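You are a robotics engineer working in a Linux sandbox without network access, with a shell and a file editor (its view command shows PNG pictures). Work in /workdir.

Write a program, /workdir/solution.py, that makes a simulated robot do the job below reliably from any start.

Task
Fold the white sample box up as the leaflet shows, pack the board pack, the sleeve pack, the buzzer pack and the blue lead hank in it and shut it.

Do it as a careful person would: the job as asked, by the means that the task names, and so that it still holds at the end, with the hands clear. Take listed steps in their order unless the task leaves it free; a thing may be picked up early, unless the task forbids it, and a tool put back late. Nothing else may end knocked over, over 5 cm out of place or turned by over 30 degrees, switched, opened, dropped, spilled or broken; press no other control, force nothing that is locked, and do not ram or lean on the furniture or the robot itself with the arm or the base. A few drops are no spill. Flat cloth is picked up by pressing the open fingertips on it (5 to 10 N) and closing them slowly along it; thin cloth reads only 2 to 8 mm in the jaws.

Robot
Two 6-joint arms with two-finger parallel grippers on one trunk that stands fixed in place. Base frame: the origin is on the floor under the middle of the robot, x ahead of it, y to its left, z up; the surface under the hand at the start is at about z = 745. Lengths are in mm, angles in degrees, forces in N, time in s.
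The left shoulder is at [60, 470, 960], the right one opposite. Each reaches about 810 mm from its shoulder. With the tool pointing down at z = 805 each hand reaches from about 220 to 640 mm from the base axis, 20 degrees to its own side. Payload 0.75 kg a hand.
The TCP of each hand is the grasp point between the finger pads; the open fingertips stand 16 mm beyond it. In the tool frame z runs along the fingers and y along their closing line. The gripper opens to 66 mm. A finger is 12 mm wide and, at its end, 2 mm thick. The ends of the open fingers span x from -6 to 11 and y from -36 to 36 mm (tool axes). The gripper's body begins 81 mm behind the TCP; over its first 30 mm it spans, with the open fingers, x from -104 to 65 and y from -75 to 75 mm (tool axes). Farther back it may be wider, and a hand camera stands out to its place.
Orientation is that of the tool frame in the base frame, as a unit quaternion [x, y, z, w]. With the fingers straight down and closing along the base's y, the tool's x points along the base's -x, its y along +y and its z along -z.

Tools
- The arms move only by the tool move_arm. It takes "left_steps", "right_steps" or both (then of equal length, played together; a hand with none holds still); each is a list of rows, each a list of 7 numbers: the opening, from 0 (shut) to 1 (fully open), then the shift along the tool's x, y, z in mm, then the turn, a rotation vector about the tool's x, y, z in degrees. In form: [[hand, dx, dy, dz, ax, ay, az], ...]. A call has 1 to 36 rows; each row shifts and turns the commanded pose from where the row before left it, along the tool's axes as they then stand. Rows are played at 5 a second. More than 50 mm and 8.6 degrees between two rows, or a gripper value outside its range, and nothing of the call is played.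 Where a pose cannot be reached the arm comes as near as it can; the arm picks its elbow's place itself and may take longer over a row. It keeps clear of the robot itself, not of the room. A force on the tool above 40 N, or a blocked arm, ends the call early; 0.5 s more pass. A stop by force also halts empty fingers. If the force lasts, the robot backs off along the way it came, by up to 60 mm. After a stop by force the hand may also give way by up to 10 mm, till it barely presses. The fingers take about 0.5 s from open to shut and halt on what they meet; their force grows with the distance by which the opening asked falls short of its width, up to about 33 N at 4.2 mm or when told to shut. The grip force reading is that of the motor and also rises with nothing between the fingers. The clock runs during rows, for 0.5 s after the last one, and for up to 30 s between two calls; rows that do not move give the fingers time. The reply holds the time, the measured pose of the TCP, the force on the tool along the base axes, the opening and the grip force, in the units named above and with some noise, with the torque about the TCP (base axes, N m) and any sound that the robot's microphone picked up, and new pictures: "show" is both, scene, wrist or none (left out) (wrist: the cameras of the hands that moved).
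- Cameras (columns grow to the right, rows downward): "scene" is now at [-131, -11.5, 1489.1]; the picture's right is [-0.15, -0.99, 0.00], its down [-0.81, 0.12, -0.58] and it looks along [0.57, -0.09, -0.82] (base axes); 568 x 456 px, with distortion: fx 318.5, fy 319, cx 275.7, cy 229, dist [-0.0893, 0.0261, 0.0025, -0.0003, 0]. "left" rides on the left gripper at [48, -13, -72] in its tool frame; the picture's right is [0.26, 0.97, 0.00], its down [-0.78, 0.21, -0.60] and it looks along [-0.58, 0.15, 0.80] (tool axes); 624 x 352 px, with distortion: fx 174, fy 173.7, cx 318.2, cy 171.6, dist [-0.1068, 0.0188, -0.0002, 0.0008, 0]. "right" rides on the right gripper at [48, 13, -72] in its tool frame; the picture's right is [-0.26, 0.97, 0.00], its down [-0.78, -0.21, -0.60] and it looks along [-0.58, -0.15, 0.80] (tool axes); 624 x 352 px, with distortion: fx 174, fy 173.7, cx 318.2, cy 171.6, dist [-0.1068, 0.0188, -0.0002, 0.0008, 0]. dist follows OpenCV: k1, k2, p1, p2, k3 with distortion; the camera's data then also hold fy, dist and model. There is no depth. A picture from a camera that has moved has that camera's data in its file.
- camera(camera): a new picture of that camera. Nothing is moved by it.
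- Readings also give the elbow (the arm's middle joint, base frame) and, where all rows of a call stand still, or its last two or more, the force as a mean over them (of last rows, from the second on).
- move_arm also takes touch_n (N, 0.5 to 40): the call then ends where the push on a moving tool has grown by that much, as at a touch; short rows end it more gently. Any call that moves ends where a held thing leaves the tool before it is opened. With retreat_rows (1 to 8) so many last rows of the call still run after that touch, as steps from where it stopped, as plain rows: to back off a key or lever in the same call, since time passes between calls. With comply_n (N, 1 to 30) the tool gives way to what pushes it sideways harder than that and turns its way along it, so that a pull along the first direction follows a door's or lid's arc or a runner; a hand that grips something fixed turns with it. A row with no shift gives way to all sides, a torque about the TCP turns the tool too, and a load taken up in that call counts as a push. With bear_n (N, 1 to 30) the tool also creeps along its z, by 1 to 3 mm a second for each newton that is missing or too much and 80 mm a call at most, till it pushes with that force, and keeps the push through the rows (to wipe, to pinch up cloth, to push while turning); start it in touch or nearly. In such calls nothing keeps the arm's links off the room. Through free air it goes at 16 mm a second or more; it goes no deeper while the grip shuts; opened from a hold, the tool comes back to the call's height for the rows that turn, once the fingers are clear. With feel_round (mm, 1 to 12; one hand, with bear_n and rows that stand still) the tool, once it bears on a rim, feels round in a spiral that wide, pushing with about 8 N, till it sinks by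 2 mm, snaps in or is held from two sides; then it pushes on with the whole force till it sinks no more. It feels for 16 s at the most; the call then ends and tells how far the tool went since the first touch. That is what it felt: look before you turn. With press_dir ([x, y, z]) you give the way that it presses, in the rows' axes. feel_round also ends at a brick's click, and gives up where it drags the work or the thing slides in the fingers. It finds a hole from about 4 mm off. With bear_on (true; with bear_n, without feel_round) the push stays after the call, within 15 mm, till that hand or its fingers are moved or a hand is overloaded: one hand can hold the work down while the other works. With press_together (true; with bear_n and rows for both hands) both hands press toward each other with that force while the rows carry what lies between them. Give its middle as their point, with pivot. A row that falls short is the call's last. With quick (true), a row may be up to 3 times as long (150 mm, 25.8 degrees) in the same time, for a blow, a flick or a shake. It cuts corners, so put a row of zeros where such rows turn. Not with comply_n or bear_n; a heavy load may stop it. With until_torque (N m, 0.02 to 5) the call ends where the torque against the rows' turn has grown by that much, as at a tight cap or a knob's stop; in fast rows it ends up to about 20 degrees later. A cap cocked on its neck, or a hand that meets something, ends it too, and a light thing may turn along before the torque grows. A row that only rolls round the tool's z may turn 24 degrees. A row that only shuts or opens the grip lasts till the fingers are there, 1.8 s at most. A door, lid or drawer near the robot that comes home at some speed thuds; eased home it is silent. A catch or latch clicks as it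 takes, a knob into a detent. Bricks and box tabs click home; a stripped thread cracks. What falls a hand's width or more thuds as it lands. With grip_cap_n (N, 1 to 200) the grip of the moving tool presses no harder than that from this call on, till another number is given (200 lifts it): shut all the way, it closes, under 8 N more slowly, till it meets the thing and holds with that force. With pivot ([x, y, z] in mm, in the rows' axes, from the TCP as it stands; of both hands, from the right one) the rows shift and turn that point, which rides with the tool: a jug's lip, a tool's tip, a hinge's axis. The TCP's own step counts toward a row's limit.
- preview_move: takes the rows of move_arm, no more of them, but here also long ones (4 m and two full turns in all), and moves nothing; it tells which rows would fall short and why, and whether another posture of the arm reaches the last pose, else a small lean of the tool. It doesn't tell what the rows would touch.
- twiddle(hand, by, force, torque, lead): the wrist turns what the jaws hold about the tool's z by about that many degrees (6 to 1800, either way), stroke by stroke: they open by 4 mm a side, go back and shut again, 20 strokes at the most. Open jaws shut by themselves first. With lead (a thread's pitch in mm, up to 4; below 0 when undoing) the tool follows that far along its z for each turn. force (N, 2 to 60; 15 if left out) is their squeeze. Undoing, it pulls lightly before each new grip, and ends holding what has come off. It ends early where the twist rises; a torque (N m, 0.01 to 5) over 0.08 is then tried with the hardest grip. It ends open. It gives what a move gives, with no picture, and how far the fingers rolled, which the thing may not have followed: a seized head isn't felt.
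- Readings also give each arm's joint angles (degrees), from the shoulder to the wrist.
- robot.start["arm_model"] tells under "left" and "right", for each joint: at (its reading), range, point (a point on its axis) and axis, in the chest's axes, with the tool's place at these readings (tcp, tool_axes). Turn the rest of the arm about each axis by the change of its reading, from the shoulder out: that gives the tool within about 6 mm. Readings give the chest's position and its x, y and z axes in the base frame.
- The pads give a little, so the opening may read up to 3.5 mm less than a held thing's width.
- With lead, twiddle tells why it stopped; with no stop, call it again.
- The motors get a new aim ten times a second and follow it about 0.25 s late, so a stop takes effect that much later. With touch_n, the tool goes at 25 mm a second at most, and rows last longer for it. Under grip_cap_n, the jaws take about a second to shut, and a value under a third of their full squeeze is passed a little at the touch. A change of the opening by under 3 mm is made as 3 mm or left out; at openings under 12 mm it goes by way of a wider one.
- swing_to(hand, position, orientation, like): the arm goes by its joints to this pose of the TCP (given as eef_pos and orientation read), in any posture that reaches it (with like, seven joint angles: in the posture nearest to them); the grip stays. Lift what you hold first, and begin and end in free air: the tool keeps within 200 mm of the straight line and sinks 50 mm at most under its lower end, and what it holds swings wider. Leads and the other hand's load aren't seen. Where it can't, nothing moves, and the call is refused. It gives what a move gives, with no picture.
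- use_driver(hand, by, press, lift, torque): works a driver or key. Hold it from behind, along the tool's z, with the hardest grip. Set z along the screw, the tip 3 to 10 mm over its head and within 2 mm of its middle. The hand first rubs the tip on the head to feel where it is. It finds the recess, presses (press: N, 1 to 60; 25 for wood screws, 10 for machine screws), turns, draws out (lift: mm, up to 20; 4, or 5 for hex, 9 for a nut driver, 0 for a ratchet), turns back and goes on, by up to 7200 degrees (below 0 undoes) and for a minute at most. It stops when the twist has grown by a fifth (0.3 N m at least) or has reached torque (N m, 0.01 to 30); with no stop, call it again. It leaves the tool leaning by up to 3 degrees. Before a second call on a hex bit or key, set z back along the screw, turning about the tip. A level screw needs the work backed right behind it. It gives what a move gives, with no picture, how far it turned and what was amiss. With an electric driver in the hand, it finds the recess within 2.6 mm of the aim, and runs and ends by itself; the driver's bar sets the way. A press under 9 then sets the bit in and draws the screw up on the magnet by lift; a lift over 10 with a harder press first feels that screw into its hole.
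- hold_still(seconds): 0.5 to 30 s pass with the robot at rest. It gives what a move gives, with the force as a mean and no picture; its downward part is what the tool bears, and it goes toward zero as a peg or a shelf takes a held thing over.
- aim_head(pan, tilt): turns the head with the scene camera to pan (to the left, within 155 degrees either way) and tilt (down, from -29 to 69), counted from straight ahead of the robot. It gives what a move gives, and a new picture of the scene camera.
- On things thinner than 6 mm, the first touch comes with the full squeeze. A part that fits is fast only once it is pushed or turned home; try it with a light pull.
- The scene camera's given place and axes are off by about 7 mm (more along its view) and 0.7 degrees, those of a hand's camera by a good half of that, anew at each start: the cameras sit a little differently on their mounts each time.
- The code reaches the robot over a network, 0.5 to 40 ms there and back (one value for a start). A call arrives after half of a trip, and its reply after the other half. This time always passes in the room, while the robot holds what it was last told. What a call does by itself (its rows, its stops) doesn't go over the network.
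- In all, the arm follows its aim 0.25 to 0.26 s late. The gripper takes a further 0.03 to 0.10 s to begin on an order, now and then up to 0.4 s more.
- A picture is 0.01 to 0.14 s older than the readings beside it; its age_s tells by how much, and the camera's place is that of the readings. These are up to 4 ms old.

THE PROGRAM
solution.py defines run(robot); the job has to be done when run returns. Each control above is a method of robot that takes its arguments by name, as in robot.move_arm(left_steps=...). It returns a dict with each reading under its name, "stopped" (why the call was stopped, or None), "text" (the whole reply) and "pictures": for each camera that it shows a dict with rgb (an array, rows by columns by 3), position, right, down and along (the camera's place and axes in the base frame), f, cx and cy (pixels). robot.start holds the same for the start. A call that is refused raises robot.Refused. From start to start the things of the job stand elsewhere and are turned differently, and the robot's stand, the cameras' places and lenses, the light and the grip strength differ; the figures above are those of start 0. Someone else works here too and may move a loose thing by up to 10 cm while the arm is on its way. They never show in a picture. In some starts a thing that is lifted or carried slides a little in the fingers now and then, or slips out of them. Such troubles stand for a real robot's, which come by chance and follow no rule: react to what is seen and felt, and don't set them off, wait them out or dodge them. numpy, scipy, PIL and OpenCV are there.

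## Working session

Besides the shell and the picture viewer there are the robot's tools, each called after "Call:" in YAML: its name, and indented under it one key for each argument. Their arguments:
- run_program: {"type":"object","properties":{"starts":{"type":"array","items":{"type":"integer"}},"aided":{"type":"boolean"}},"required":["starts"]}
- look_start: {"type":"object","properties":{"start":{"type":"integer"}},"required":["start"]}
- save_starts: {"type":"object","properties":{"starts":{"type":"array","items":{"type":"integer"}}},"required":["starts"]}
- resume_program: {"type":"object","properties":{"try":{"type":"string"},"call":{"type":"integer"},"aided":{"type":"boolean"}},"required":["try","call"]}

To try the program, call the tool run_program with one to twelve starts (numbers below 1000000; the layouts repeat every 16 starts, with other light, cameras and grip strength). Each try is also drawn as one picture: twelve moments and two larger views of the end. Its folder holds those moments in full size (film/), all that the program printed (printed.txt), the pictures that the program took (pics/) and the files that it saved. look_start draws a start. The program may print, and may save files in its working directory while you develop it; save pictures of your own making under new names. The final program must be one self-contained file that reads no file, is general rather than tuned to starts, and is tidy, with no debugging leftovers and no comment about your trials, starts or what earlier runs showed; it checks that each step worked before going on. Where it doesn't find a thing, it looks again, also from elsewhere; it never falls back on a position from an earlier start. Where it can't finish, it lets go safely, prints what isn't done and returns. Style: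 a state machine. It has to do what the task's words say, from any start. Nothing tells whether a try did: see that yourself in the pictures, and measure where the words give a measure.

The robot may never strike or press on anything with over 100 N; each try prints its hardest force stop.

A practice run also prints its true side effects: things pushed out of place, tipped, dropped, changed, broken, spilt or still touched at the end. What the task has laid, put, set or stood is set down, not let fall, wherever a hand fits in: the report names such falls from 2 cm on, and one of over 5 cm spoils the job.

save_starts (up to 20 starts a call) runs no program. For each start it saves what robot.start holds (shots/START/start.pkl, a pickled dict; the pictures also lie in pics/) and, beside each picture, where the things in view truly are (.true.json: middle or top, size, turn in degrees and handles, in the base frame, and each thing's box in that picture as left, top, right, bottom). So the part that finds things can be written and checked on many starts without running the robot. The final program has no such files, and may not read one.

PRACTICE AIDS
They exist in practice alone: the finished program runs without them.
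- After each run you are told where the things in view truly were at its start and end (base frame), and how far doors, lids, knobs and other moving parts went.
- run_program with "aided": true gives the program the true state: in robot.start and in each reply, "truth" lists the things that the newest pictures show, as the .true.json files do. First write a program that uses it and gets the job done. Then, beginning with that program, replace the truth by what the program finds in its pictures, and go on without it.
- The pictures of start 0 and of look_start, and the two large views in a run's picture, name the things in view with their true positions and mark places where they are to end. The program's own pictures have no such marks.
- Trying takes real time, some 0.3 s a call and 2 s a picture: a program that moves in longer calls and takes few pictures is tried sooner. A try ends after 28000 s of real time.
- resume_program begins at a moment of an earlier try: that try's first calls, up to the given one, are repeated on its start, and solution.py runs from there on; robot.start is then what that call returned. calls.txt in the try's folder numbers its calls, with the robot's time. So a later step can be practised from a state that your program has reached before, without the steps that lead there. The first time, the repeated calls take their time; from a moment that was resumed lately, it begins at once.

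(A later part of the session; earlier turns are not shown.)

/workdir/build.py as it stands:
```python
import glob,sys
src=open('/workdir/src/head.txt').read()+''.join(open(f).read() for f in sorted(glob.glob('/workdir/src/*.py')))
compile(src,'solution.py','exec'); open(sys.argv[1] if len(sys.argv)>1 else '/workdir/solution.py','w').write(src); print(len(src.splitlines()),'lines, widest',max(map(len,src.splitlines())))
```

View /workdir/runs/096_start41201/film.png

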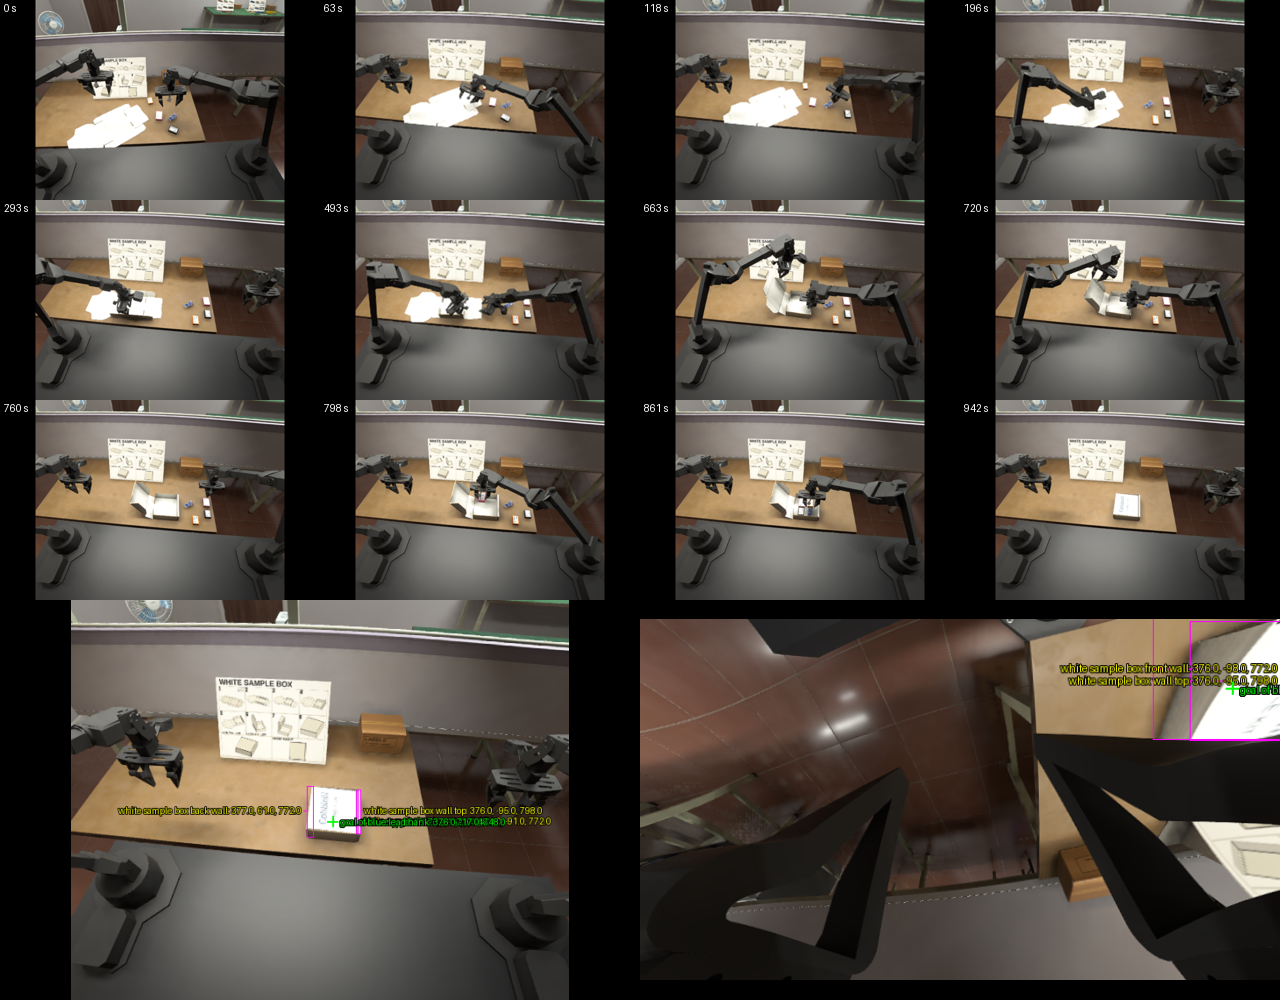

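```bash
cd /workdir && python3 build.py && cp solution.py dev/built_ctx14b.py && diff dev/built_ctx14a.py solution.py; grep -n "import\|open(" solution.py | grep -v "opening\|#" | head -12
```

```text
1829 lines, widest 120
1115c1115
< MOST_TRIES = 6
---
> MOST_TRIES = 8
1265c1265,1268
<         """Bend a side up stroke by stroke, then grip it by its faces and fold it over. The grip stays."""
---
>         """Bend a side up stroke by stroke, then grip it by its faces and fold it over. The grip stays.
> 
>         After trouble the strokes begin more gently, since in some postures their push comes near the force limit.
>         """
1266a1270
>         self.tries[side] += 1
1277c1281,1283
<             pinch.stroke(rad(max(0, self.belief.angle(side))), *STROKES[stroke // 2 % len(STROKES)])
---
>             squeeze, down, inward = STROKES[stroke // 2 % len(STROKES)]
>             ease = np.clip(2.5 * (self.tries[side] - 1) - stroke // 2, 0, 6)
>             pinch.stroke(rad(max(0, self.belief.angle(side))), squeeze, down - ease, inward)
6:import contextlib
7:import copy
8:from collections import Counter, namedtuple
10:import numpy as np
11:import cv2
12:from scipy.ndimage import map_coordinates
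13:from scipy.spatial.transform import Rotation
```

Call:
run_program:
  starts: [610012,620001,630002,640004,650006,660007,670008,680010,690011,700013,710014,720015]

```text
start 610012: the program ran to its end; ended at 855 s after 334 calls; force stops 0; side effects: none; picture: runs/097_start610012/film.png
truly, at the start (base frame, mm): white sample box middle [400.0, 238.0, 746.0], turned -30.0 degrees; board pack middle [374.0, -273.0, 755.0], turned -55.0 degrees; white sample box inside top [401.0, 239.0, 748.0], turned -30.0 degrees; sleeve pack middle [303.0, -136.0, 754.0], turned 107.0 degrees; buzzer pack middle [630.0, -167.0, 754.0], turned 74.0 degrees; blue lead hank middle [383.0, -21.0, 755.0], turned 103.0 degrees; white sample box front wall middle [347.0, 147.0, 746.0], turned to -0.0 degrees (shut 90.0, open 0.0); white sample box wall top middle [332.0, 122.0, 746.0], turned to -0.0 degrees (shut 90.0, open 0.0); white sample box inner wall middle [318.0, 98.0, 746.0], turned to -0.0 degrees (shut 90.0, open 0.0); white sample box right front ear middle [444.0, 90.0, 746.0], turned to -0.0 degrees (shut 90.0, open 0.0); white sample box right side middle [497.0, 181.0, 746.0], turned to 0.0 degrees (shut 90.0, open 0.0); white sample box left front ear middle [250.0, 204.0, 746.0], turned to -0.0 degrees (shut 90.0, open 0.0); white sample box left side middle [303.0, 294.0, 746.0], turned to -0.0 degrees (shut 90.0, open 0.0); white sample box back wall middle [453.0, 328.0, 746.0], turned to -0.0 degrees (shut 90.0, open 0.0); white sample box right back ear middle [550.0, 271.0, 746.0], turned to 0.0 degrees (shut 90.0, open 0.0); white sample box left back ear middle [356.0, 384.0, 746.0], turned to 0.0 degrees (shut 90.0,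 open 0.0)
truly, at the end (base frame, mm): white sample box middle [380.0, -24.0, 746.0], turned 0.0 degrees; board pack middle [413.0, 15.0, 758.0], turned 1.0 degrees; white sample box inside top [380.0, -22.0, 748.0], turned 0.0 degrees; sleeve pack middle [344.0, 6.0, 757.0], turned 180.0 degrees; buzzer pack middle [421.0, -44.0, 757.0], turned 0.0 degrees; blue lead hank middle [348.0, -47.0, 758.0], turned -179.0 degrees; white sample box wall top middle [380.0, -100.0, 797.0], turned to 91.4 degrees (shut 90.0, open 0.0); white sample box left front ear middle [323.0, -100.0, 772.0], turned to 89.6 degrees (shut 90.0, open 0.0); white sample box front wall middle [380.0, -103.0, 772.0], turned to 89.4 degrees (shut 90.0, open 0.0); white sample box inner wall middle [380.0, -96.0, 772.0], turned to 87.8 degrees (shut 90.0, open 0.0); white sample box left back ear middle [322.0, 52.0, 772.0], turned to 89.6 degrees (shut 90.0, open 0.0); white sample box back wall middle [380.0, 55.0, 772.0], turned to 89.9 degrees (shut 90.0, open 0.0)
truly, parts that move: white sample box front wall turns from 90 (shut) to 0 (open) degrees: -0 at the start, -2.4 to 90.4 on the way, 89.4 at the end; white sample box wall top turns from 90 (shut) to 0 (open) degrees: -0 at the start, -0.2 to 91.7 on the way, 91.4 at the end; white sample box inner wall turns from 90 (shut) to 0 (open) degrees: -0 at the start, -0.1 to 109.9 on the way, 87.8 at the end; white sample box right front ear turns from 90 (shut) to 0 (open) degrees: -0 at the start, -29.6 to 147.8 on the way, 89.6 at the end; white sample box right side turns from 90 (shut) to 0 (open) degrees: 0 at the start, 0 to 147.2 on the way, 89.4 at the end; white sample box left front ear turns from 90 (shut) to 0 (open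) degrees: -0 at the start, -51.9 to 141.8 on the way, 89.6 at the end; white sample box left side turns from 90 (shut) to 0 (open) degrees: -0 at the start, -0 to 152.7 on the way, 89.8 at the end; white sample box back wall turns from 90 (shut) to 0 (open) degrees: -0 at the start, -1.6 to 90.5 on the way, 89.9 at the end

start 620001: the program ran to its end; ended at 864 s after 342 calls; force stops 0; side effects: none; picture: runs/097_start620001/film.png
truly, at the start (base frame, mm): white sample box middle [377.0, 215.0, 746.0], turned 32.0 degrees; board pack middle [427.0, -55.0, 755.0], turned -7.0 degrees; white sample box inside top [376.0, 216.0, 748.0], turned 32.0 degrees; sleeve pack middle [313.0, -139.0, 754.0], turned -118.0 degrees; buzzer pack middle [570.0, 3.0, 754.0], turned 9.0 degrees; blue lead hank middle [410.0, -147.0, 755.0], turned 127.0 degrees; white sample box back wall middle [322.0, 304.0, 746.0], turned to -0.0 degrees (shut 90.0, open 0.0); white sample box left side middle [282.0, 156.0, 746.0], turned to 0.0 degrees (shut 90.0, open 0.0); white sample box left front ear middle [337.0, 67.0, 746.0], turned to -0.0 degrees (shut 90.0, open 0.0); white sample box left back ear middle [227.0, 245.0, 746.0], turned to 0.0 degrees (shut 90.0, open 0.0); white sample box front wall middle [432.0, 126.0, 746.0], turned to -0.0 degrees (shut 90.0, open 0.0); white sample box right side middle [473.0, 274.0, 746.0], turned to -0.0 degrees (shut 90.0, open 0.0); white sample box right back ear middle [418.0, 362.0, 746.0], turned to 0.0 degrees (shut 90.0, open 0.0); white sample box wall top middle [448.0, 101.0, 746.0], turned to -0.0 degrees (shut 90.0, open 0.0); white sample box right front ear middle [528.0, 185.0, 746.0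], turned to -0.0 degrees (shut 90.0, open 0.0); white sample box lid middle [270.0, 389.0, 746.0], turned to -0.0 degrees (shut 90.0, open 0.0)
truly, at the end (base frame, mm): white sample box middle [375.0, -25.0, 746.0], turned -2.0 degrees; board pack middle [407.0, 2.0, 758.0], turned -1.0 degrees; white sample box inside top [375.0, -24.0, 748.0], turned -2.0 degrees; sleeve pack middle [339.0, 8.0, 757.0], turned -180.0 degrees; buzzer pack middle [416.0, -53.0, 757.0], turned -1.0 degrees; blue lead hank middle [342.0, -49.0, 758.0], turned 178.0 degrees; white sample box wall top middle [372.0, -101.0, 798.0], turned to 90.3 degrees (shut 90.0, open 0.0); white sample box left front ear middle [314.0, -99.0, 772.0], turned to 89.6 degrees (shut 90.0, open 0.0); white sample box front wall middle [372.0, -105.0, 772.0], turned to 89.4 degrees (shut 90.0, open 0.0); white sample box inner wall middle [372.0, -97.0, 772.0], turned to 88.9 degrees (shut 90.0, open 0.0); white sample box left back ear middle [320.0, 53.0, 772.0], turned to 89.5 degrees (shut 90.0, open 0.0); white sample box back wall middle [378.0, 55.0, 772.0], turned to 87.8 degrees (shut 90.0, open 0.0)
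truly, parts that move: white sample box back wall turns from 90 (shut) to 0 (open) degrees: -0 at the start, -0.9 to 90.5 on the way, 87.8 at the end; white sample box left side turns from 90 (shut) to 0 (open) degrees: 0 at the start, 0 to 154.5 on the way, 89.6 at the end; white sample box left front ear turns from 90 (shut) to 0 (open) degrees: -0 at the start, -58.1 to 142.6 on the way, 89.6 at the end; white sample box left back ear turns from 90 (shut) to 0 (open) degrees: 0 at the start, -58.1 to 144.6 on the way, 89.5 at the end; white sample box front wall turns from 90 (shut) to 0 (open) degrees: -0 at the start, -2.7 to 90 on the way, 89.4 at the end; white sample box right side turns from 90 (shut) to 0 (open) degrees: -0 at the start, -0 to 148.3 on the way, 89.7 at the end; white sample box right back ear turns from 90 (shut) to 0 (open) degrees: 0 at the start, -34.7 to 146.7 on the way, 89.5 at the end; white sample box wall top turns from 90 (shut) to 0 (open) degrees: -0 at the start, -0.2 to 90.5 on the way, 90.3 at the end

start 630002: the program ran to its end; ended at 828 s after 321 calls; force stops 0; side effects: none; picture: runs/097_start630002/film.png
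truly, at the start (base frame, mm): white sample box middle [463.0, 227.0, 746.0], turned 8.0 degrees; board pack middle [607.0, -44.0, 755.0], turned -72.0 degrees; white sample box inside top [463.0, 229.0, 748.0], turned 8.0 degrees; sleeve pack middle [318.0, -6.0, 754.0], turned -167.0 degrees; buzzer pack middle [394.0, -221.0, 754.0], turned 146.0 degrees; blue lead hank middle [426.0, -139.0, 755.0], turned -144.0 degrees; white sample box left side middle [352.0, 212.0, 746.0], turned to 0.0 degrees (shut 90.0, open 0.0); white sample box left front ear middle [366.0, 108.0, 746.0], turned to -0.0 degrees (shut 90.0, open 0.0); white sample box front wall middle [477.0, 123.0, 746.0], turned to -0.0 degrees (shut 90.0, open 0.0); white sample box wall top middle [481.0, 95.0, 746.0], turned to -0.0 degrees (shut 90.0, open 0.0); white sample box inner wall middle [485.0, 67.0, 746.0], turned to -0.0 degrees (shut 90.0, open 0.0); white sample box left back ear middle [338.0, 315.0, 746.0], turned to 0.0 degrees (shut 90.0, open 0.0); white sample box back wall middle [448.0, 331.0, 746.0], turned to -0.0 degrees (shut 90.0, open 0.0); white sample box right side middle [574.0, 243.0, 746.0], turned to 0.0 degrees (shut 90.0, open 0.0); white sample box right front ear middle [588.0, 139.0, 746.0], turned to -0.0 degrees (shut 90.0, open 0.0); white sample box right back ear middle [559.0, 346.0, 746.0], turned to 0.0 degrees (shut 90.0, open 0.0)
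truly, at the end (base frame, mm): white sample box middle [376.0, -21.0, 746.0], turned -1.0 degrees; board pack middle [410.0, 12.0, 758.0], turned -1.0 degrees; white sample box inside top [376.0, -19.0, 748.0], turned -1.0 degrees; sleeve pack middle [340.0, 11.0, 757.0], turned 179.0 degrees; buzzer pack middle [416.0, -47.0, 757.0], turned -179.0 degrees; blue lead hank middle [344.0, -47.0, 758.0], turned 179.0 degrees; white sample box wall top middle [375.0, -97.0, 797.0], turned to 91.0 degrees (shut 90.0, open 0.0); white sample box left front ear middle [317.0, -96.0, 772.0], turned to 89.6 degrees (shut 90.0, open 0.0); white sample box front wall middle [375.0, -101.0, 772.0], turned to 89.4 degrees (shut 90.0, open 0.0); white sample box inner wall middle [375.0, -93.0, 772.0], turned to 88.2 degrees (shut 90.0, open 0.0); white sample box right front ear middle [432.0, -98.0, 772.0], turned to 89.6 degrees (shut 90.0, open 0.0); white sample box left back ear middle [318.0, 55.0, 772.0], turned to 89.5 degrees (shut 90.0, open 0.0); white sample box back wall middle [377.0, 59.0, 772.0], turned to 88.1 degrees (shut 90.0, open 0.0)
truly, parts that move: white sample box left side turns from 90 (shut) to 0 (open) degrees: 0 at the start, 0 to 154.6 on the way, 89.6 at the end; white sample box left front ear turns from 90 (shut) to 0 (open) degrees: -0 at the start, -58.4 to 142 on the way, 89.6 at the end; white sample box front wall turns from 90 (shut) to 0 (open) degrees: -0 at the start, -3.5 to 90.2 on the way, 89.4 at the end; white sample box wall top turns from 90 (shut) to 0 (open) degrees: -0 at the start, -0.2 to 91.4 on the way, 91 at the end; white sample box inner wall turns from 90 (shut) to 0 (open) degrees: -0 at the start, -0 to 110.9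 on the way, 88.2 at the end; white sample box left back ear turns from 90 (shut) to 0 (open) degrees: 0 at the start, -58.3 to 144.2 on the way, 89.5 at the end; white sample box back wall turns from 90 (shut) to 0 (open) degrees: -0 at the start, -0.8 to 90.5 on the way, 88.1 at the end; white sample box right side turns from 90 (shut) to 0 (open) degrees: 0 at the start, 0 to 151.1 on the way, 90.1 at the end

start 640004: the program ran to its end; ended at 862 s after 341 calls; force stops 0; side effects: none; picture: runs/097_start640004/film.png
truly, at the start (base frame, mm): white sample box middle [375.0, 219.0, 746.0], turned 20.0 degrees; board pack middle [312.0, -40.0, 755.0], turned 61.0 degrees; white sample box inside top [375.0, 220.0, 748.0], turned 20.0 degrees; sleeve pack middle [549.0, -122.0, 754.0], turned 86.0 degrees; buzzer pack middle [477.0, -52.0, 754.0], turned -164.0 degrees; blue lead hank middle [338.0, -173.0, 755.0], turned -64.0 degrees; white sample box front wall middle [412.0, 121.0, 746.0], turned to -0.0 degrees (shut 90.0, open 0.0); white sample box wall top middle [422.0, 94.0, 746.0], turned to -0.0 degrees (shut 90.0, open 0.0); white sample box inner wall middle [432.0, 67.0, 746.0], turned to -0.0 degrees (shut 90.0, open 0.0); white sample box left front ear middle [307.0, 81.0, 746.0], turned to -0.0 degrees (shut 90.0, open 0.0); white sample box right front ear middle [517.0, 160.0, 746.0], turned to -0.0 degrees (shut 90.0, open 0.0); white sample box left side middle [270.0, 180.0, 746.0], turned to 0.0 degrees (shut 90.0, open 0.0); white sample box right side middle [480.0, 258.0, 746.0], turned to -0.0 degrees (shut 90.0, open 0.0); white sample box back wall middle [339.0, 317.0, 746.0], turned to -0.0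 degrees (shut 90.0, open 0.0); white sample box left back ear middle [234.0, 277.0, 746.0], turned to 0.0 degrees (shut 90.0, open 0.0); white sample box right back ear middle [444.0, 356.0, 746.0], turned to 0.0 degrees (shut 90.0, open 0.0)
truly, at the end (base frame, mm): white sample box middle [371.0, -20.0, 746.0], turned -1.0 degrees; board pack middle [403.0, 8.0, 758.0], turned -2.0 degrees; white sample box inside top [371.0, -19.0, 748.0], turned -1.0 degrees; sleeve pack middle [333.0, 13.0, 757.0], turned 1.0 degrees; buzzer pack middle [408.0, -46.0, 757.0], turned 180.0 degrees; blue lead hank middle [337.0, -44.0, 758.0], turned -1.0 degrees; white sample box wall top middle [369.0, -96.0, 798.0], turned to 89.0 degrees (shut 90.0, open 0.0); white sample box left front ear middle [311.0, -95.0, 772.0], turned to 89.6 degrees (shut 90.0, open 0.0); white sample box front wall middle [368.0, -100.0, 772.0], turned to 89.4 degrees (shut 90.0, open 0.0); white sample box inner wall middle [369.0, -93.0, 772.0], turned to 90.2 degrees (shut 90.0, open 0.0); white sample box left back ear middle [314.0, 57.0, 772.0], turned to 89.5 degrees (shut 90.0, open 0.0); white sample box back wall middle [373.0, 60.0, 772.0], turned to 87.9 degrees (shut 90.0, open 0.0); white sample box right back ear middle [430.0, 54.0, 772.0], turned to 89.5 degrees (shut 90.0, open 0.0)
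truly, parts that move: white sample box front wall turns from 90 (shut) to 0 (open) degrees: -0 at the start, -2.5 to 90.3 on the way, 89.4 at the end; white sample box wall top turns from 90 (shut) to 0 (open) degrees: -0 at the start, -0.2 to 89.7 on the way, 89 at the end; white sample box inner wall turns from 90 (shut) to 0 (open) degrees: -0 at the start, -0 to 113.2 on the way, 90.2 at the end; white sample box left front ear turns from 90 (shut) to 0 (open) degrees: -0 at the start, -57.9 to 142.6 on the way, 89.6 at the end; white sample box right front ear turns from 90 (shut) to 0 (open) degrees: -0 at the start, -54 to 149.3 on the way, 89.6 at the end; white sample box left side turns from 90 (shut) to 0 (open) degrees: 0 at the start, 0 to 154.5 on the way, 89.5 at the end; white sample box right side turns from 90 (shut) to 0 (open) degrees: -0 at the start, -0 to 153.3 on the way, 89.9 at the end; white sample box back wall turns from 90 (shut) to 0 (open) degrees: -0 at the start, -1.3 to 90.5 on the way, 87.9 at the end

start 650006: the program ran to its end; ended at 847 s after 328 calls; force stops 0; side effects: none; picture: runs/097_start650006/film.png
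truly, at the start (base frame, mm): white sample box middle [463.0, 254.0, 746.0], turned 30.0 degrees; board pack middle [422.0, -187.0, 755.0], turned -51.0 degrees; white sample box inside top [462.0, 255.0, 748.0], turned 30.0 degrees; sleeve pack middle [350.0, -21.0, 754.0], turned 14.0 degrees; buzzer pack middle [475.0, -27.0, 754.0], turned -137.0 degrees; blue lead hank middle [601.0, -42.0, 755.0], turned -11.0 degrees; white sample box left side middle [366.0, 197.0, 746.0], turned to 0.0 degrees (shut 90.0, open 0.0); white sample box left front ear middle [419.0, 107.0, 746.0], turned to -0.0 degrees (shut 90.0, open 0.0); white sample box left back ear middle [314.0, 287.0, 746.0], turned to 0.0 degrees (shut 90.0, open 0.0); white sample box left lid wing middle [270.0, 382.0, 746.0], turned to 0.0 degrees (shut 90.0, open 0.0); white sample box front wall middle [516.0, 163.0, 746.0], turned to -0.0 degrees (shut 90.0, open 0.0); white sample box back wall middle [410.0, 344.0, 746.0], turned to -0.0 degrees (shut 90.0, open 0.0); white sample box wall top middle [530.0, 139.0, 746.0], turned to -0.0 degrees (shut 90.0, open 0.0); white sample box inner wall middle [545.0, 114.0, 746.0], turned to -0.0 degrees (shut 90.0, open 0.0)
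truly, at the end (base frame, mm): white sample box middle [371.0, -24.0, 746.0], turned 0.0 degrees; board pack middle [404.0, 8.0, 758.0], turned 2.0 degrees; white sample box inside top [371.0, -23.0, 748.0], turned 0.0 degrees; sleeve pack middle [335.0, 7.0, 757.0], turned 0.0 degrees; buzzer pack middle [412.0, -48.0, 757.0], turned -179.0 degrees; blue lead hank middle [339.0, -49.0, 758.0], turned 0.0 degrees; white sample box wall top middle [371.0, -100.0, 797.0], turned to 91.1 degrees (shut 90.0, open 0.0); white sample box left front ear middle [314.0, -100.0, 772.0], turned to 89.6 degrees (shut 90.0, open 0.0); white sample box front wall middle [371.0, -104.0, 772.0], turned to 89.4 degrees (shut 90.0, open 0.0); white sample box inner wall middle [371.0, -97.0, 772.0], turned to 88.1 degrees (shut 90.0, open 0.0); white sample box left back ear middle [313.0, 52.0, 772.0], turned to 89.5 degrees (shut 90.0, open 0.0); white sample box back wall middle [371.0, 56.0, 772.0], turned to 87.7 degrees (shut 90.0, open 0.0)
truly, parts that move: white sample box left side turns from 90 (shut) to 0 (open) degrees: 0 at the start, 0 to 153.7 on the way, 89.5 at the end; white sample box left front ear turns from 90 (shut) to 0 (open) degrees: -0 at the start, -55 to 142.5 on the way, 89.6 at the end; white sample box left back ear turns from 90 (shut) to 0 (open) degrees: 0 at the start, -55 to 145.9 on the way, 89.5 at the end; white sample box left lid wing turns from 90 (shut) to 0 (open) degrees: 0 at the start, -0.1 to 155.8 on the way, 91.2 at the end; white sample box front wall turns from 90 (shut) to 0 (open) degrees: -0 at the start, -2.7 to 90.1 on the way, 89.4 at the end; white sample box back wall turns from 90 (shut) to 0 (open) degrees: -0 at the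 start, -0.5 to 90.5 on the way, 87.7 at the end; white sample box wall top turns from 90 (shut) to 0 (open) degrees: -0 at the start, -0.2 to 91.3 on the way, 91.1 at the end; white sample box inner wall turns from 90 (shut) to 0 (open) degrees: -0 at the start, -0 to 111.5 on the way, 88.1 at the end

start 660007: the program ran to its end; ended at 847 s after 335 calls; force stops 0; side effects: none; picture: runs/097_start660007/film.png
truly, at the start (base frame, mm): white sample box middle [449.0, 90.0, 746.0], turned -29.0 degrees; board pack middle [575.0, -375.0, 755.0], turned 55.0 degrees; white sample box inside top [450.0, 92.0, 748.0], turned -29.0 degrees; sleeve pack middle [345.0, -306.0, 754.0], turned 106.0 degrees; buzzer pack middle [543.0, -116.0, 754.0], turned 150.0 degrees; blue lead hank middle [551.0, -270.0, 755.0], turned -45.0 degrees; white sample box left side middle [351.0, 145.0, 746.0], turned to -0.0 degrees (shut 90.0, open 0.0); white sample box left front ear middle [300.0, 54.0, 746.0], turned to -0.0 degrees (shut 90.0, open 0.0); white sample box front wall middle [398.0, -1.0, 746.0], turned to -0.0 degrees (shut 90.0, open 0.0); white sample box wall top middle [384.0, -26.0, 746.0], turned to -0.0 degrees (shut 90.0, open 0.0); white sample box inner wall middle [370.0, -51.0, 746.0], turned to -0.0 degrees (shut 90.0, open 0.0); white sample box left back ear middle [403.0, 236.0, 746.0], turned to 0.0 degrees (shut 90.0, open 0.0); white sample box back wall middle [501.0, 181.0, 746.0], turned to -0.0 degrees (shut 90.0, open 0.0); white sample box right side middle [547.0, 35.0, 746.0], turned to 0.0 degrees (shut 90.0, open 0.0); white sample box right front ear middle [495.0, -56.0, 746.0], turned to -0.0 degrees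 (shut 90.0, open 0.0); white sample box right back ear middle [598.0, 126.0, 746.0], turned to 0.0 degrees (shut 90.0, open 0.0)
truly, at the end (base frame, mm): white sample box middle [380.0, -24.0, 746.0], turned -1.0 degrees; board pack middle [410.0, 7.0, 758.0], turned -1.0 degrees; white sample box inside top [380.0, -23.0, 748.0], turned -1.0 degrees; sleeve pack middle [343.0, 8.0, 757.0], turned 177.0 degrees; buzzer pack middle [421.0, -48.0, 757.0], turned 180.0 degrees; blue lead hank middle [345.0, -49.0, 758.0], turned 0.0 degrees; white sample box wall top middle [378.0, -100.0, 798.0], turned to 88.9 degrees (shut 90.0, open 0.0); white sample box left front ear middle [321.0, -99.0, 772.0], turned to 89.6 degrees (shut 90.0, open 0.0); white sample box front wall middle [378.0, -104.0, 772.0], turned to 89.4 degrees (shut 90.0, open 0.0); white sample box inner wall middle [379.0, -97.0, 773.0], turned to 90.3 degrees (shut 90.0, open 0.0); white sample box left back ear middle [323.0, 52.0, 772.0], turned to 89.5 degrees (shut 90.0, open 0.0); white sample box back wall middle [381.0, 55.0, 772.0], turned to 88.2 degrees (shut 90.0, open 0.0)
truly, parts that move: white sample box left side turns from 90 (shut) to 0 (open) degrees: -0 at the start, -0 to 152.8 on the way, 89.6 at the end; white sample box left front ear turns from 90 (shut) to 0 (open) degrees: -0 at the start, -52 to 141.1 on the way, 89.6 at the end; white sample box front wall turns from 90 (shut) to 0 (open) degrees: -0 at the start, -3.3 to 90.5 on the way, 89.4 at the end; white sample box wall top turns from 90 (shut) to 0 (open) degrees: -0 at the start, -0.2 to 89.1 on the way, 88.9 at the end; white sample box inner wall turns from 90 (shut) to 0 (open) degrees: -0 at the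 start, -0.1 to 110.5 on the way, 90.3 at the end; white sample box left back ear turns from 90 (shut) to 0 (open) degrees: 0 at the start, -52 to 144.9 on the way, 89.5 at the end; white sample box back wall turns from 90 (shut) to 0 (open) degrees: -0 at the start, -1.8 to 90.5 on the way, 88.2 at the end; white sample box right side turns from 90 (shut) to 0 (open) degrees: 0 at the start, 0 to 151 on the way, 89.8 at the end

start 670008: the program ran to its end; ended at 830 s after 330 calls; force stops 0; side effects: none; picture: runs/097_start670008/film.png
truly, at the start (base frame, mm): white sample box middle [457.0, 166.0, 746.0], turned -14.0 degrees; board pack middle [540.0, -97.0, 755.0], turned 174.0 degrees; white sample box inside top [458.0, 168.0, 748.0], turned -14.0 degrees; sleeve pack middle [388.0, -183.0, 754.0], turned -146.0 degrees; buzzer pack middle [385.0, -70.0, 754.0], turned 26.0 degrees; blue lead hank middle [543.0, -192.0, 755.0], turned 62.0 degrees; white sample box left front ear middle [323.0, 93.0, 746.0], turned to -0.0 degrees (shut 90.0, open 0.0); white sample box left side middle [349.0, 194.0, 746.0], turned to 0.0 degrees (shut 90.0, open 0.0); white sample box front wall middle [431.0, 65.0, 746.0], turned to -0.0 degrees (shut 90.0, open 0.0); white sample box wall top middle [424.0, 37.0, 746.0], turned to -0.0 degrees (shut 90.0, open 0.0); white sample box inner wall middle [417.0, 9.0, 746.0], turned to -0.0 degrees (shut 90.0, open 0.0); white sample box left back ear middle [375.0, 295.0, 746.0], turned to 0.0 degrees (shut 90.0, open 0.0); white sample box right front ear middle [540.0, 37.0, 746.0], turned to -0.0 degrees (shut 90.0, open 0.0); white sample box back wall middle [483.0, 268.0, 746.0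], turned to -0.0 degrees (shut 90.0, open 0.0); white sample box right side middle [566.0, 139.0, 746.0], turned to 0.0 degrees (shut 90.0, open 0.0); white sample box right back ear middle [592.0, 240.0, 746.0], turned to 0.0 degrees (shut 90.0, open 0.0)
truly, at the end (base frame, mm): white sample box middle [378.0, -23.0, 746.0], turned -1.0 degrees; board pack middle [411.0, 10.0, 758.0], turned 178.0 degrees; white sample box inside top [378.0, -21.0, 748.0], turned -1.0 degrees; sleeve pack middle [341.0, 6.0, 757.0], turned 177.0 degrees; buzzer pack middle [417.0, -49.0, 757.0], turned -1.0 degrees; white sample box wall top middle [376.0, -99.0, 798.0], turned to 90.1 degrees (shut 90.0, open 0.0); white sample box left front ear middle [318.0, -97.0, 772.0], turned to 89.6 degrees (shut 90.0, open 0.0); white sample box front wall middle [376.0, -102.0, 772.0], turned to 89.4 degrees (shut 90.0, open 0.0); white sample box inner wall middle [376.0, -95.0, 772.0], turned to 89.1 degrees (shut 90.0, open 0.0); white sample box left back ear middle [321.0, 55.0, 772.0], turned to 89.5 degrees (shut 90.0, open 0.0); white sample box back wall middle [379.0, 58.0, 772.0], turned to 87.7 degrees (shut 90.0, open 0.0)
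truly, parts that move: white sample box left front ear turns from 90 (shut) to 0 (open) degrees: -0 at the start, -46.3 to 141 on the way, 89.6 at the end; white sample box left side turns from 90 (shut) to 0 (open) degrees: 0 at the start, 0 to 152.8 on the way, 89.6 at the end; white sample box front wall turns from 90 (shut) to 0 (open) degrees: -0 at the start, -4.3 to 90.2 on the way, 89.4 at the end; white sample box wall top turns from 90 (shut) to 0 (open) degrees: -0 at the start, -0.2 to 90.2 on the way, 90.1 at the end; white sample box inner wall turns from 90 (shut) to 0 (open) degrees: -0 at the start, -0.1 to 111.1 on the way, 89.1 at the end; white sample box left back ear turns from 90 (shut) to 0 (open) degrees: 0 at the start, -46.7 to 144.1 on the way, 89.5 at the end; white sample box right front ear turns from 90 (shut) to 0 (open) degrees: -0 at the start, -50.9 to 148.8 on the way, 89.6 at the end; white sample box back wall turns from 90 (shut) to 0 (open) degrees: -0 at the start, -1 to 90.5 on the way, 87.7 at the end

start 680010: the program ran to its end; ended at 932 s after 381 calls; force stops 1, the hardest at 40 N; side effects: none; picture: runs/097_start680010/film.png
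truly, at the start (base frame, mm): white sample box middle [417.0, 162.0, 746.0], turned 22.0 degrees; board pack middle [594.0, -79.0, 755.0], turned -6.0 degrees; white sample box inside top [417.0, 164.0, 748.0], turned 22.0 degrees; sleeve pack middle [418.0, -106.0, 754.0], turned -114.0 degrees; buzzer pack middle [575.0, -7.0, 754.0], turned 1.0 degrees; blue lead hank middle [501.0, -101.0, 755.0], turned -120.0 degrees; white sample box left side middle [313.0, 120.0, 746.0], turned to 0.0 degrees (shut 90.0, open 0.0); white sample box left back ear middle [274.0, 217.0, 746.0], turned to 0.0 degrees (shut 90.0, open 0.0); white sample box back wall middle [378.0, 259.0, 746.0], turned to -0.0 degrees (shut 90.0, open 0.0); white sample box left front ear middle [353.0, 23.0, 746.0], turned to -0.0 degrees (shut 90.0, open 0.0); white sample box front wall middle [457.0, 65.0, 746.0], turned to -0.0 degrees (shut 90.0, open 0.0); white sample box left lid wing middle [245.0, 316.0, 746.0], turned to 0.0 degrees (shut 90.0, open 0.0); white sample box wall top middle [468.0, 38.0, 746.0], turned to -0.0 degrees (shut 90.0, open 0.0); white sample box lid middle [340.0, 352.0, 746.0], turned to -0.0 degrees (shut 90.0, open 0.0); white sample box right side middle [521.0, 204.0, 746.0], turned to -0.0 degrees (shut 90.0, open 0.0); white sample box inner wall middle [478.0, 12.0, 746.0], turned to -0.0 degrees (shut 90.0, open 0.0)
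truly, at the end (base frame, mm): white sample box middle [373.0, -17.0, 746.0], turned -1.0 degrees; board pack middle [405.0, 16.0, 758.0], turned -1.0 degrees; white sample box inside top [373.0, -15.0, 748.0], turned -1.0 degrees; sleeve pack middle [336.0, 15.0, 757.0], turned 178.0 degrees; buzzer pack middle [413.0, -42.0, 757.0], turned -1.0 degrees; blue lead hank middle [341.0, -39.0, 758.0], turned -180.0 degrees; white sample box wall top middle [372.0, -93.0, 798.0], turned to 89.1 degrees (shut 90.0, open 0.0); white sample box left front ear middle [315.0, -93.0, 772.0], turned to 89.6 degrees (shut 90.0, open 0.0); white sample box front wall middle [372.0, -96.0, 772.0], turned to 89.4 degrees (shut 90.0, open 0.0); white sample box inner wall middle [372.0, -89.0, 772.0], turned to 90.1 degrees (shut 90.0, open 0.0); white sample box left back ear middle [316.0, 59.0, 772.0], turned to 89.5 degrees (shut 90.0, open 0.0); white sample box back wall middle [374.0, 62.0, 772.0], turned to 88.8 degrees (shut 90.0, open 0.0)
truly, parts that move: white sample box left side turns from 90 (shut) to 0 (open) degrees: 0 at the start, 0 to 155.3 on the way, 89.4 at the end; white sample box left back ear turns from 90 (shut) to 0 (open) degrees: 0 at the start, -60.3 to 143.4 on the way, 89.5 at the end; white sample box back wall turns from 90 (shut) to 0 (open) degrees: -0 at the start, -1.2 to 90.5 on the way, 88.8 at the end; white sample box left front ear turns from 90 (shut) to 0 (open) degrees: -0 at the start, -60.4 to 141.5 on the way, 89.6 at the end; white sample box front wall turns from 90 (shut) to 0 (open) degrees: -0 at the start, -1.5 to 90.5 on the way, 89.4 at the end; white sample box left lid wing turns from 90 (shut) to 0 (open) degrees: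 0 at the start, 0 to 157.2 on the way, 92.5 at the end; white sample box wall top turns from 90 (shut) to 0 (open) degrees: -0 at the start, -0.2 to 97.5 on the way, 89.1 at the end; white sample box lid turns from 90 (shut) to 0 (open) degrees: -0 at the start, -1 to 92.9 on the way, 92.9 at the end
roll: a move ended early: stopped in row 3 (right hand): the force on the tool passed its limit at 40 N (the readings are from after the stop); the commanded pose is now the measured one
roll: the inner wall does not stay down

start 690011: the program ran to its end; ended at 833 s after 327 calls; force stops 0; side effects: none; picture: runs/097_start690011/film.png
truly, at the start (base frame, mm): white sample box middle [311.0, 161.0, 746.0], turned -6.0 degrees; board pack middle [300.0, -140.0, 755.0], turned -152.0 degrees; white sample box inside top [311.0, 163.0, 748.0], turned -6.0 degrees; sleeve pack middle [296.0, -253.0, 754.0], turned -88.0 degrees; buzzer pack middle [500.0, -18.0, 754.0], turned 178.0 degrees; blue lead hank middle [473.0, -139.0, 755.0], turned -177.0 degrees; white sample box front wall middle [300.0, 57.0, 746.0], turned to -0.0 degrees (shut 90.0, open 0.0); white sample box right side middle [422.0, 149.0, 746.0], turned to -0.0 degrees (shut 90.0, open 0.0); white sample box wall top middle [297.0, 28.0, 746.0], turned to -0.0 degrees (shut 90.0, open 0.0); white sample box right front ear middle [411.0, 45.0, 746.0], turned to -0.0 degrees (shut 90.0, open 0.0); white sample box inner wall middle [294.0, 0.0, 746.0], turned to -0.0 degrees (shut 90.0, open 0.0); white sample box left side middle [199.0, 173.0, 746.0], turned to -0.0 degrees (shut 90.0, open 0.0); white sample box back wall middle [322.0, 265.0, 746.0], turned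 to -0.0 degrees (shut 90.0, open 0.0); white sample box left front ear middle [188.0, 68.0, 746.0], turned to -0.0 degrees (shut 90.0, open 0.0); white sample box right back ear middle [433.0, 253.0, 746.0], turned to 0.0 degrees (shut 90.0, open 0.0); white sample box left back ear middle [211.0, 277.0, 746.0], turned to 0.0 degrees (shut 90.0, open 0.0)
truly, at the end (base frame, mm): white sample box middle [372.0, -30.0, 746.0], turned -2.0 degrees; board pack middle [406.0, 1.0, 758.0], turned 177.0 degrees; white sample box inside top [372.0, -28.0, 748.0], turned -2.0 degrees; sleeve pack middle [338.0, 3.0, 757.0], turned -1.0 degrees; buzzer pack middle [411.0, -57.0, 757.0], turned 178.0 degrees; blue lead hank middle [339.0, -55.0, 758.0], turned 180.0 degrees; white sample box wall top middle [369.0, -106.0, 798.0], turned to 89.1 degrees (shut 90.0, open 0.0); white sample box left front ear middle [312.0, -104.0, 772.0], turned to 89.6 degrees (shut 90.0, open 0.0); white sample box front wall middle [369.0, -109.0, 772.0], turned to 89.4 degrees (shut 90.0, open 0.0); white sample box inner wall middle [369.0, -102.0, 772.0], turned to 90.1 degrees (shut 90.0, open 0.0); white sample box left back ear middle [316.0, 48.0, 772.0], turned to 89.5 degrees (shut 90.0, open 0.0); white sample box back wall middle [374.0, 50.0, 772.0], turned to 87.7 degrees (shut 90.0, open 0.0)
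truly, parts that move: white sample box front wall turns from 90 (shut) to 0 (open) degrees: -0 at the start, -2 to 90.4 on the way, 89.4 at the end; white sample box right side turns from 90 (shut) to 0 (open) degrees: -0 at the start, -0 to 150.5 on the way, 89.8 at the end; white sample box wall top turns from 90 (shut) to 0 (open) degrees: -0 at the start, -0.2 to 89.5 on the way, 89.1 at the end; white sample box right front ear turns from 90 (shut) to 0 (open) degrees: -0 at the start, -43.9 to 147.9 on the way, 89.6 at the end; white sample box inner wall turns from 90 (shut) to 0 (open) degrees: -0 at the start, -0 to 112.4 on the way, 90.1 at the end; white sample box left side turns from 90 (shut) to 0 (open) degrees: -0 at the start, -0 to 153.9 on the way, 89.7 at the end; white sample box back wall turns from 90 (shut) to 0 (open) degrees: -0 at the start, -1.3 to 90.5 on the way, 87.7 at the end; white sample box left front ear turns from 90 (shut) to 0 (open) degrees: -0 at the start, -56 to 141.8 on the way, 89.6 at the end

start 700013: the program ran to its end; ended at 873 s after 343 calls; force stops 0; side effects: none; picture: runs/097_start700013/film.png
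truly, at the start (base frame, mm): white sample box middle [486.0, 340.0, 746.0], turned 13.0 degrees; board pack middle [460.0, -228.0, 755.0], turned 62.0 degrees; white sample box inside top [486.0, 341.0, 748.0], turned 13.0 degrees; sleeve pack middle [437.0, 85.0, 754.0], turned 168.0 degrees; buzzer pack middle [609.0, -79.0, 754.0], turned 88.0 degrees; blue lead hank middle [470.0, -88.0, 755.0], turned -127.0 degrees; white sample box left front ear middle [401.0, 212.0, 746.0], turned to -0.0 degrees (shut 90.0, open 0.0); white sample box left side middle [377.0, 314.0, 746.0], turned to 0.0 degrees (shut 90.0, open 0.0); white sample box inner wall middle [523.0, 182.0, 746.0], turned to -0.0 degrees (shut 90.0, open 0.0); white sample box wall top middle [517.0, 210.0, 746.0], turned to -0.0 degrees (shut 90.0, open 0.0); white sample box front wall middle [510.0, 238.0, 746.0], turned to -0.0 degrees (shut 90.0, open 0.0); white sample box left back ear middle [353.0, 416.0, 746.0], turned to 0.0 degrees (shut 90.0, open 0.0)
truly, at the end (base frame, mm): white sample box middle [406.0, -26.0, 746.0], turned -1.0 degrees; board pack middle [436.0, 4.0, 758.0], turned -3.0 degrees; white sample box inside top [406.0, -24.0, 748.0], turned -1.0 degrees; sleeve pack middle [371.0, 5.0, 757.0], turned 178.0 degrees; buzzer pack middle [448.0, -54.0, 757.0], turned -2.0 degrees; blue lead hank middle [376.0, -50.0, 758.0], turned 179.0 degrees; white sample box wall top middle [405.0, -102.0, 797.0], turned to 90.7 degrees (shut 90.0, open 0.0); white sample box left front ear middle [347.0, -100.0, 772.0], turned to 89.6 degrees (shut 90.0, open 0.0); white sample box front wall middle [404.0, -105.0, 772.0], turned to 89.4 degrees (shut 90.0, open 0.0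); white sample box inner wall middle [405.0, -98.0, 772.0], turned to 88.5 degrees (shut 90.0, open 0.0); white sample box lid flap middle [405.0, -93.0, 772.0], turned to 85.6 degrees (shut 90.0, open 0.0); white sample box left back ear middle [350.0, 52.0, 772.0], turned to 89.5 degrees (shut 90.0, open 0.0); white sample box back wall middle [408.0, 54.0, 772.0], turned to 87.6 degrees (shut 90.0, open 0.0)
truly, parts that move: white sample box left front ear turns from 90 (shut) to 0 (open) degrees: -0 at the start, -43.4 to 140.9 on the way, 89.6 at the end; white sample box left side turns from 90 (shut) to 0 (open) degrees: 0 at the start, 0 to 152.1 on the way, 89.7 at the end; white sample box inner wall turns from 90 (shut) to 0 (open) degrees: -0 at the start, -0 to 113.4 on the way, 88.5 at the end; white sample box wall top turns from 90 (shut) to 0 (open) degrees: -0 at the start, -0.2 to 91 on the way, 90.7 at the end; white sample box front wall turns from 90 (shut) to 0 (open) degrees: -0 at the start, -4.2 to 90.3 on the way, 89.4 at the end; white sample box left back ear turns from 90 (shut) to 0 (open) degrees: 0 at the start, -43.9 to 144.3 on the way, 89.5 at the end; white sample box left lid wing turns from 90 (shut) to 0 (open) degrees: 0 at the start, 0 to 155.5 on the way, 91.9 at the end; white sample box back wall turns from 90 (shut) to 0 (open) degrees: -0 at the start, -1.2 to 90.5 on the way, 87.6 at the end

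start 710014: the program ran to its end; ended at 797 s after 344 calls; force stops 0; side effects: none; picture: runs/097_start710014/film.png
truly, at the start (base frame, mm): white sample box middle [408.0, 213.0, 746.0], turned 19.0 degrees; board pack middle [346.0, -65.0, 755.0], turned 40.0 degrees; white sample box inside top [407.0, 214.0, 748.0], turned 19.0 degrees; sleeve pack middle [315.0, -219.0, 754.0], turned 60.0 degrees; buzzer pack middle [470.0, -30.0, 754.0], turned -132.0 degrees; blue lead hank middle [409.0, -230.0, 755.0], turned -105.0 degrees; white sample box left front ear middle [336.0, 77.0, 746.0], turned to -0.0 degrees (shut 90.0, open 0.0); white sample box left side middle [301.0, 176.0, 746.0], turned to -0.0 degrees (shut 90.0, open 0.0); white sample box front wall middle [441.0, 113.0, 746.0], turned to -0.0 degrees (shut 90.0, open 0.0); white sample box wall top middle [451.0, 86.0, 746.0], turned to -0.0 degrees (shut 90.0, open 0.0); white sample box inner wall middle [460.0, 59.0, 746.0], turned to -0.0 degrees (shut 90.0, open 0.0); white sample box left back ear middle [268.0, 275.0, 746.0], turned to 0.0 degrees (shut 90.0, open 0.0); white sample box back wall middle [374.0, 312.0, 746.0], turned to -0.0 degrees (shut 90.0, open 0.0); white sample box right front ear middle [548.0, 149.0, 746.0], turned to -0.0 degrees (shut 90.0, open 0.0); white sample box right side middle [514.0, 249.0, 746.0], turned to -0.0 degrees (shut 90.0, open 0.0); white sample box left lid wing middle [244.0, 376.0, 746.0], turned to 0.0 degrees (shut 90.0, open 0.0)
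truly, at the end (base frame, mm): white sample box middle [380.0, 28.0, 747.0], turned 1.0 degrees; board pack middle [342.0, -309.0, 755.0], turned 1.0 degrees; white sample box inside top [380.0, 30.0, 748.0], turned 1.0 degrees; sleeve pack middle [315.0, -219.0, 754.0], turned 60.0 degrees; buzzer pack middle [430.0, -329.0, 754.0], turned -178.0 degrees; blue lead hank middle [409.0, -230.0, 755.0], turned -105.0 degrees; white sample box lid flap middle [376.0, 327.0, 747.0], turned to 0.1 degrees (shut 90.0, open 0.0); white sample box left lid wing middle [276.0, 234.0, 747.0], turned to 0.3 degrees (shut 90.0, open 0.0); white sample box lid middle [377.0, 232.0, 747.0], turned to -0.0 degrees (shut 90.0, open 0.0); white sample box right lid wing middle [479.0, 237.0, 747.0], turned to 0.2 degrees (shut 90.0, open 0.0); white sample box left back ear middle [320.0, 105.0, 772.0], turned to 85.9 degrees (shut 90.0, open 0.0); white sample box inner wall middle [381.0, -109.0, 778.0], turned to 1.2 degrees (shut 90.0, open 0.0); white sample box back wall middle [378.0, 133.0, 747.0], turned to 0.0 degrees (shut 90.0, open 0.0); white sample box wall top middle [381.0, -103.0, 750.0], turned to 75.8 degrees (shut 90.0, open 0.0); white sample box right back ear middle [437.0, 106.0, 772.0], turned to 86.5 degrees (shut 90.0, open 0.0); leaflet middle [666.0, 284.0, 878.0], turned -83.0 degrees
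truly, parts that move: white sample box left front ear turns from 90 (shut) to 0 (open) degrees: -0 at the start, -44.7 to 141.4 on the way, 84.1 at the end; white sample box left side turns from 90 (shut) to 0 (open) degrees: -0 at the start, -0 to 152.4 on the way, 89 at the end; white sample box front wall turns from 90 (shut) to 0 (open) degrees: -0 at the start, -3.3 to 6.7 on the way, -0 at the end; white sample box wall top turns from 90 (shut) to 0 (open) degrees: -0 at the start, -0.2 to 134 on the way, 75.8 at the end; white sample box inner wall turns from 90 (shut) to 0 (open) degrees: -0 at the start, -0 to 15 on the way, 1.2 at the end; white sample box left back ear turns from 90 (shut) to 0 (open) degrees: 0 at the start, -45.1 to 144.6 on the way, 85.9 at the end; white sample box back wall turns from 90 (shut) to 0 (open) degrees: -0 at the start, -1.4 to 0.7 on the way, 0 at the end; white sample box right front ear turns from 90 (shut) to 0 (open) degrees: -0 at the start, -49.8 to 148.8 on the way, 88.6 at the end
roll: the inner wall does not stay down
roll: the inner wall does not stay down
roll: the inner wall does not stay down
roll: the inner wall does not stay down
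roll: the inner wall does not stay down
roll: the inner wall does not stay down
roll: the inner wall does not stay down
Not done: inner wall into its slots, back wall up, wings in, flap in, inner wall pressed home, packing, lid shut

start 720015: the program ran to its end; ended at 826 s after 323 calls; force stops 0; side effects: none; picture: runs/097_start720015/film.png
truly, at the start (base frame, mm): white sample box middle [452.0, 112.0, 746.0], turned 4.0 degrees; board pack middle [315.0, -329.0, 755.0], turned 121.0 degrees; white sample box inside top [452.0, 114.0, 748.0], turned 4.0 degrees; sleeve pack middle [332.0, -136.0, 754.0], turned 131.0 degrees; buzzer pack middle [436.0, -151.0, 754.0], turned -129.0 degrees; blue lead hank middle [548.0, -141.0, 755.0], turned 2.0 degrees; white sample box left side middle [340.0, 105.0, 746.0], turned to 0.0 degrees (shut 90.0, open 0.0); white sample box left front ear middle [347.0, 1.0, 746.0], turned to -0.0 degrees (shut 90.0, open 0.0); white sample box left back ear middle [334.0, 209.0, 746.0], turned to 0.0 degrees (shut 90.0, open 0.0); white sample box front wall middle [459.0, 8.0, 746.0], turned to -0.0 degrees (shut 90.0, open 0.0); white sample box wall top middle [461.0, -21.0, 746.0], turned to -0.0 degrees (shut 90.0, open 0.0); white sample box inner wall middle [462.0, -49.0, 746.0], turned to -0.0 degrees (shut 90.0, open 0.0); white sample box back wall middle [446.0, 217.0, 746.0], turned to -0.0 degrees (shut 90.0, open 0.0); white sample box left lid wing middle [338.0, 313.0, 746.0], turned to 0.0 degrees (shut 90.0, open 0.0); small label carton middle [775.0, -290.0, 795.0], turned -89.0 degrees; white sample box right side middle [564.0, 120.0, 746.0], turned to 0.0 degrees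 (shut 90.0, open 0.0)
truly, at the end (base frame, mm): white sample box middle [376.0, -19.0, 746.0], turned -1.0 degrees; board pack middle [409.0, 11.0, 758.0], turned 180.0 degrees; white sample box inside top [376.0, -17.0, 748.0], turned -1.0 degrees; sleeve pack middle [341.0, 11.0, 757.0], turned 180.0 degrees; buzzer pack middle [419.0, -42.0, 757.0], turned -180.0 degrees; blue lead hank middle [344.0, -46.0, 758.0], turned 0.0 degrees; white sample box wall top middle [376.0, -95.0, 798.0], turned to 90.0 degrees (shut 90.0, open 0.0); white sample box left front ear middle [318.0, -95.0, 772.0], turned to 89.6 degrees (shut 90.0, open 0.0); white sample box front wall middle [376.0, -98.0, 772.0], turned to 89.4 degrees (shut 90.0, open 0.0); white sample box inner wall middle [376.0, -91.0, 772.0], turned to 89.2 degrees (shut 90.0, open 0.0); white sample box left back ear middle [319.0, 57.0, 772.0], turned to 89.5 degrees (shut 90.0, open 0.0); white sample box back wall middle [377.0, 61.0, 772.0], turned to 87.7 degrees (shut 90.0, open 0.0)
truly, parts that move: white sample box left side turns from 90 (shut) to 0 (open) degrees: 0 at the start, 0 to 154.1 on the way, 89.7 at the end; white sample box left front ear turns from 90 (shut) to 0 (open) degrees: -0 at the start, -56.6 to 141.3 on the way, 89.6 at the end; white sample box left back ear turns from 90 (shut) to 0 (open) degrees: 0 at the start, -56.6 to 144.7 on the way, 89.5 at the end; white sample box front wall turns from 90 (shut) to 0 (open) degrees: -0 at the start, -3.2 to 90 on the way, 89.4 at the end; white sample box wall top turns from 90 (shut) to 0 (open) degrees: -0 at the start, -0.2 to 90.2 on the way, 90 at the end; white sample box inner wall turns from 90 (shut) to 0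 (open) degrees: -0 at the start, -0 to 111.2 on the way, 89.2 at the end; white sample box back wall turns from 90 (shut) to 0 (open) degrees: -0 at the start, -0.5 to 90.5 on the way, 87.7 at the end; white sample box left lid wing turns from 90 (shut) to 0 (open) degrees: 0 at the start, 0 to 157.6 on the way, 92.2 at the end
```

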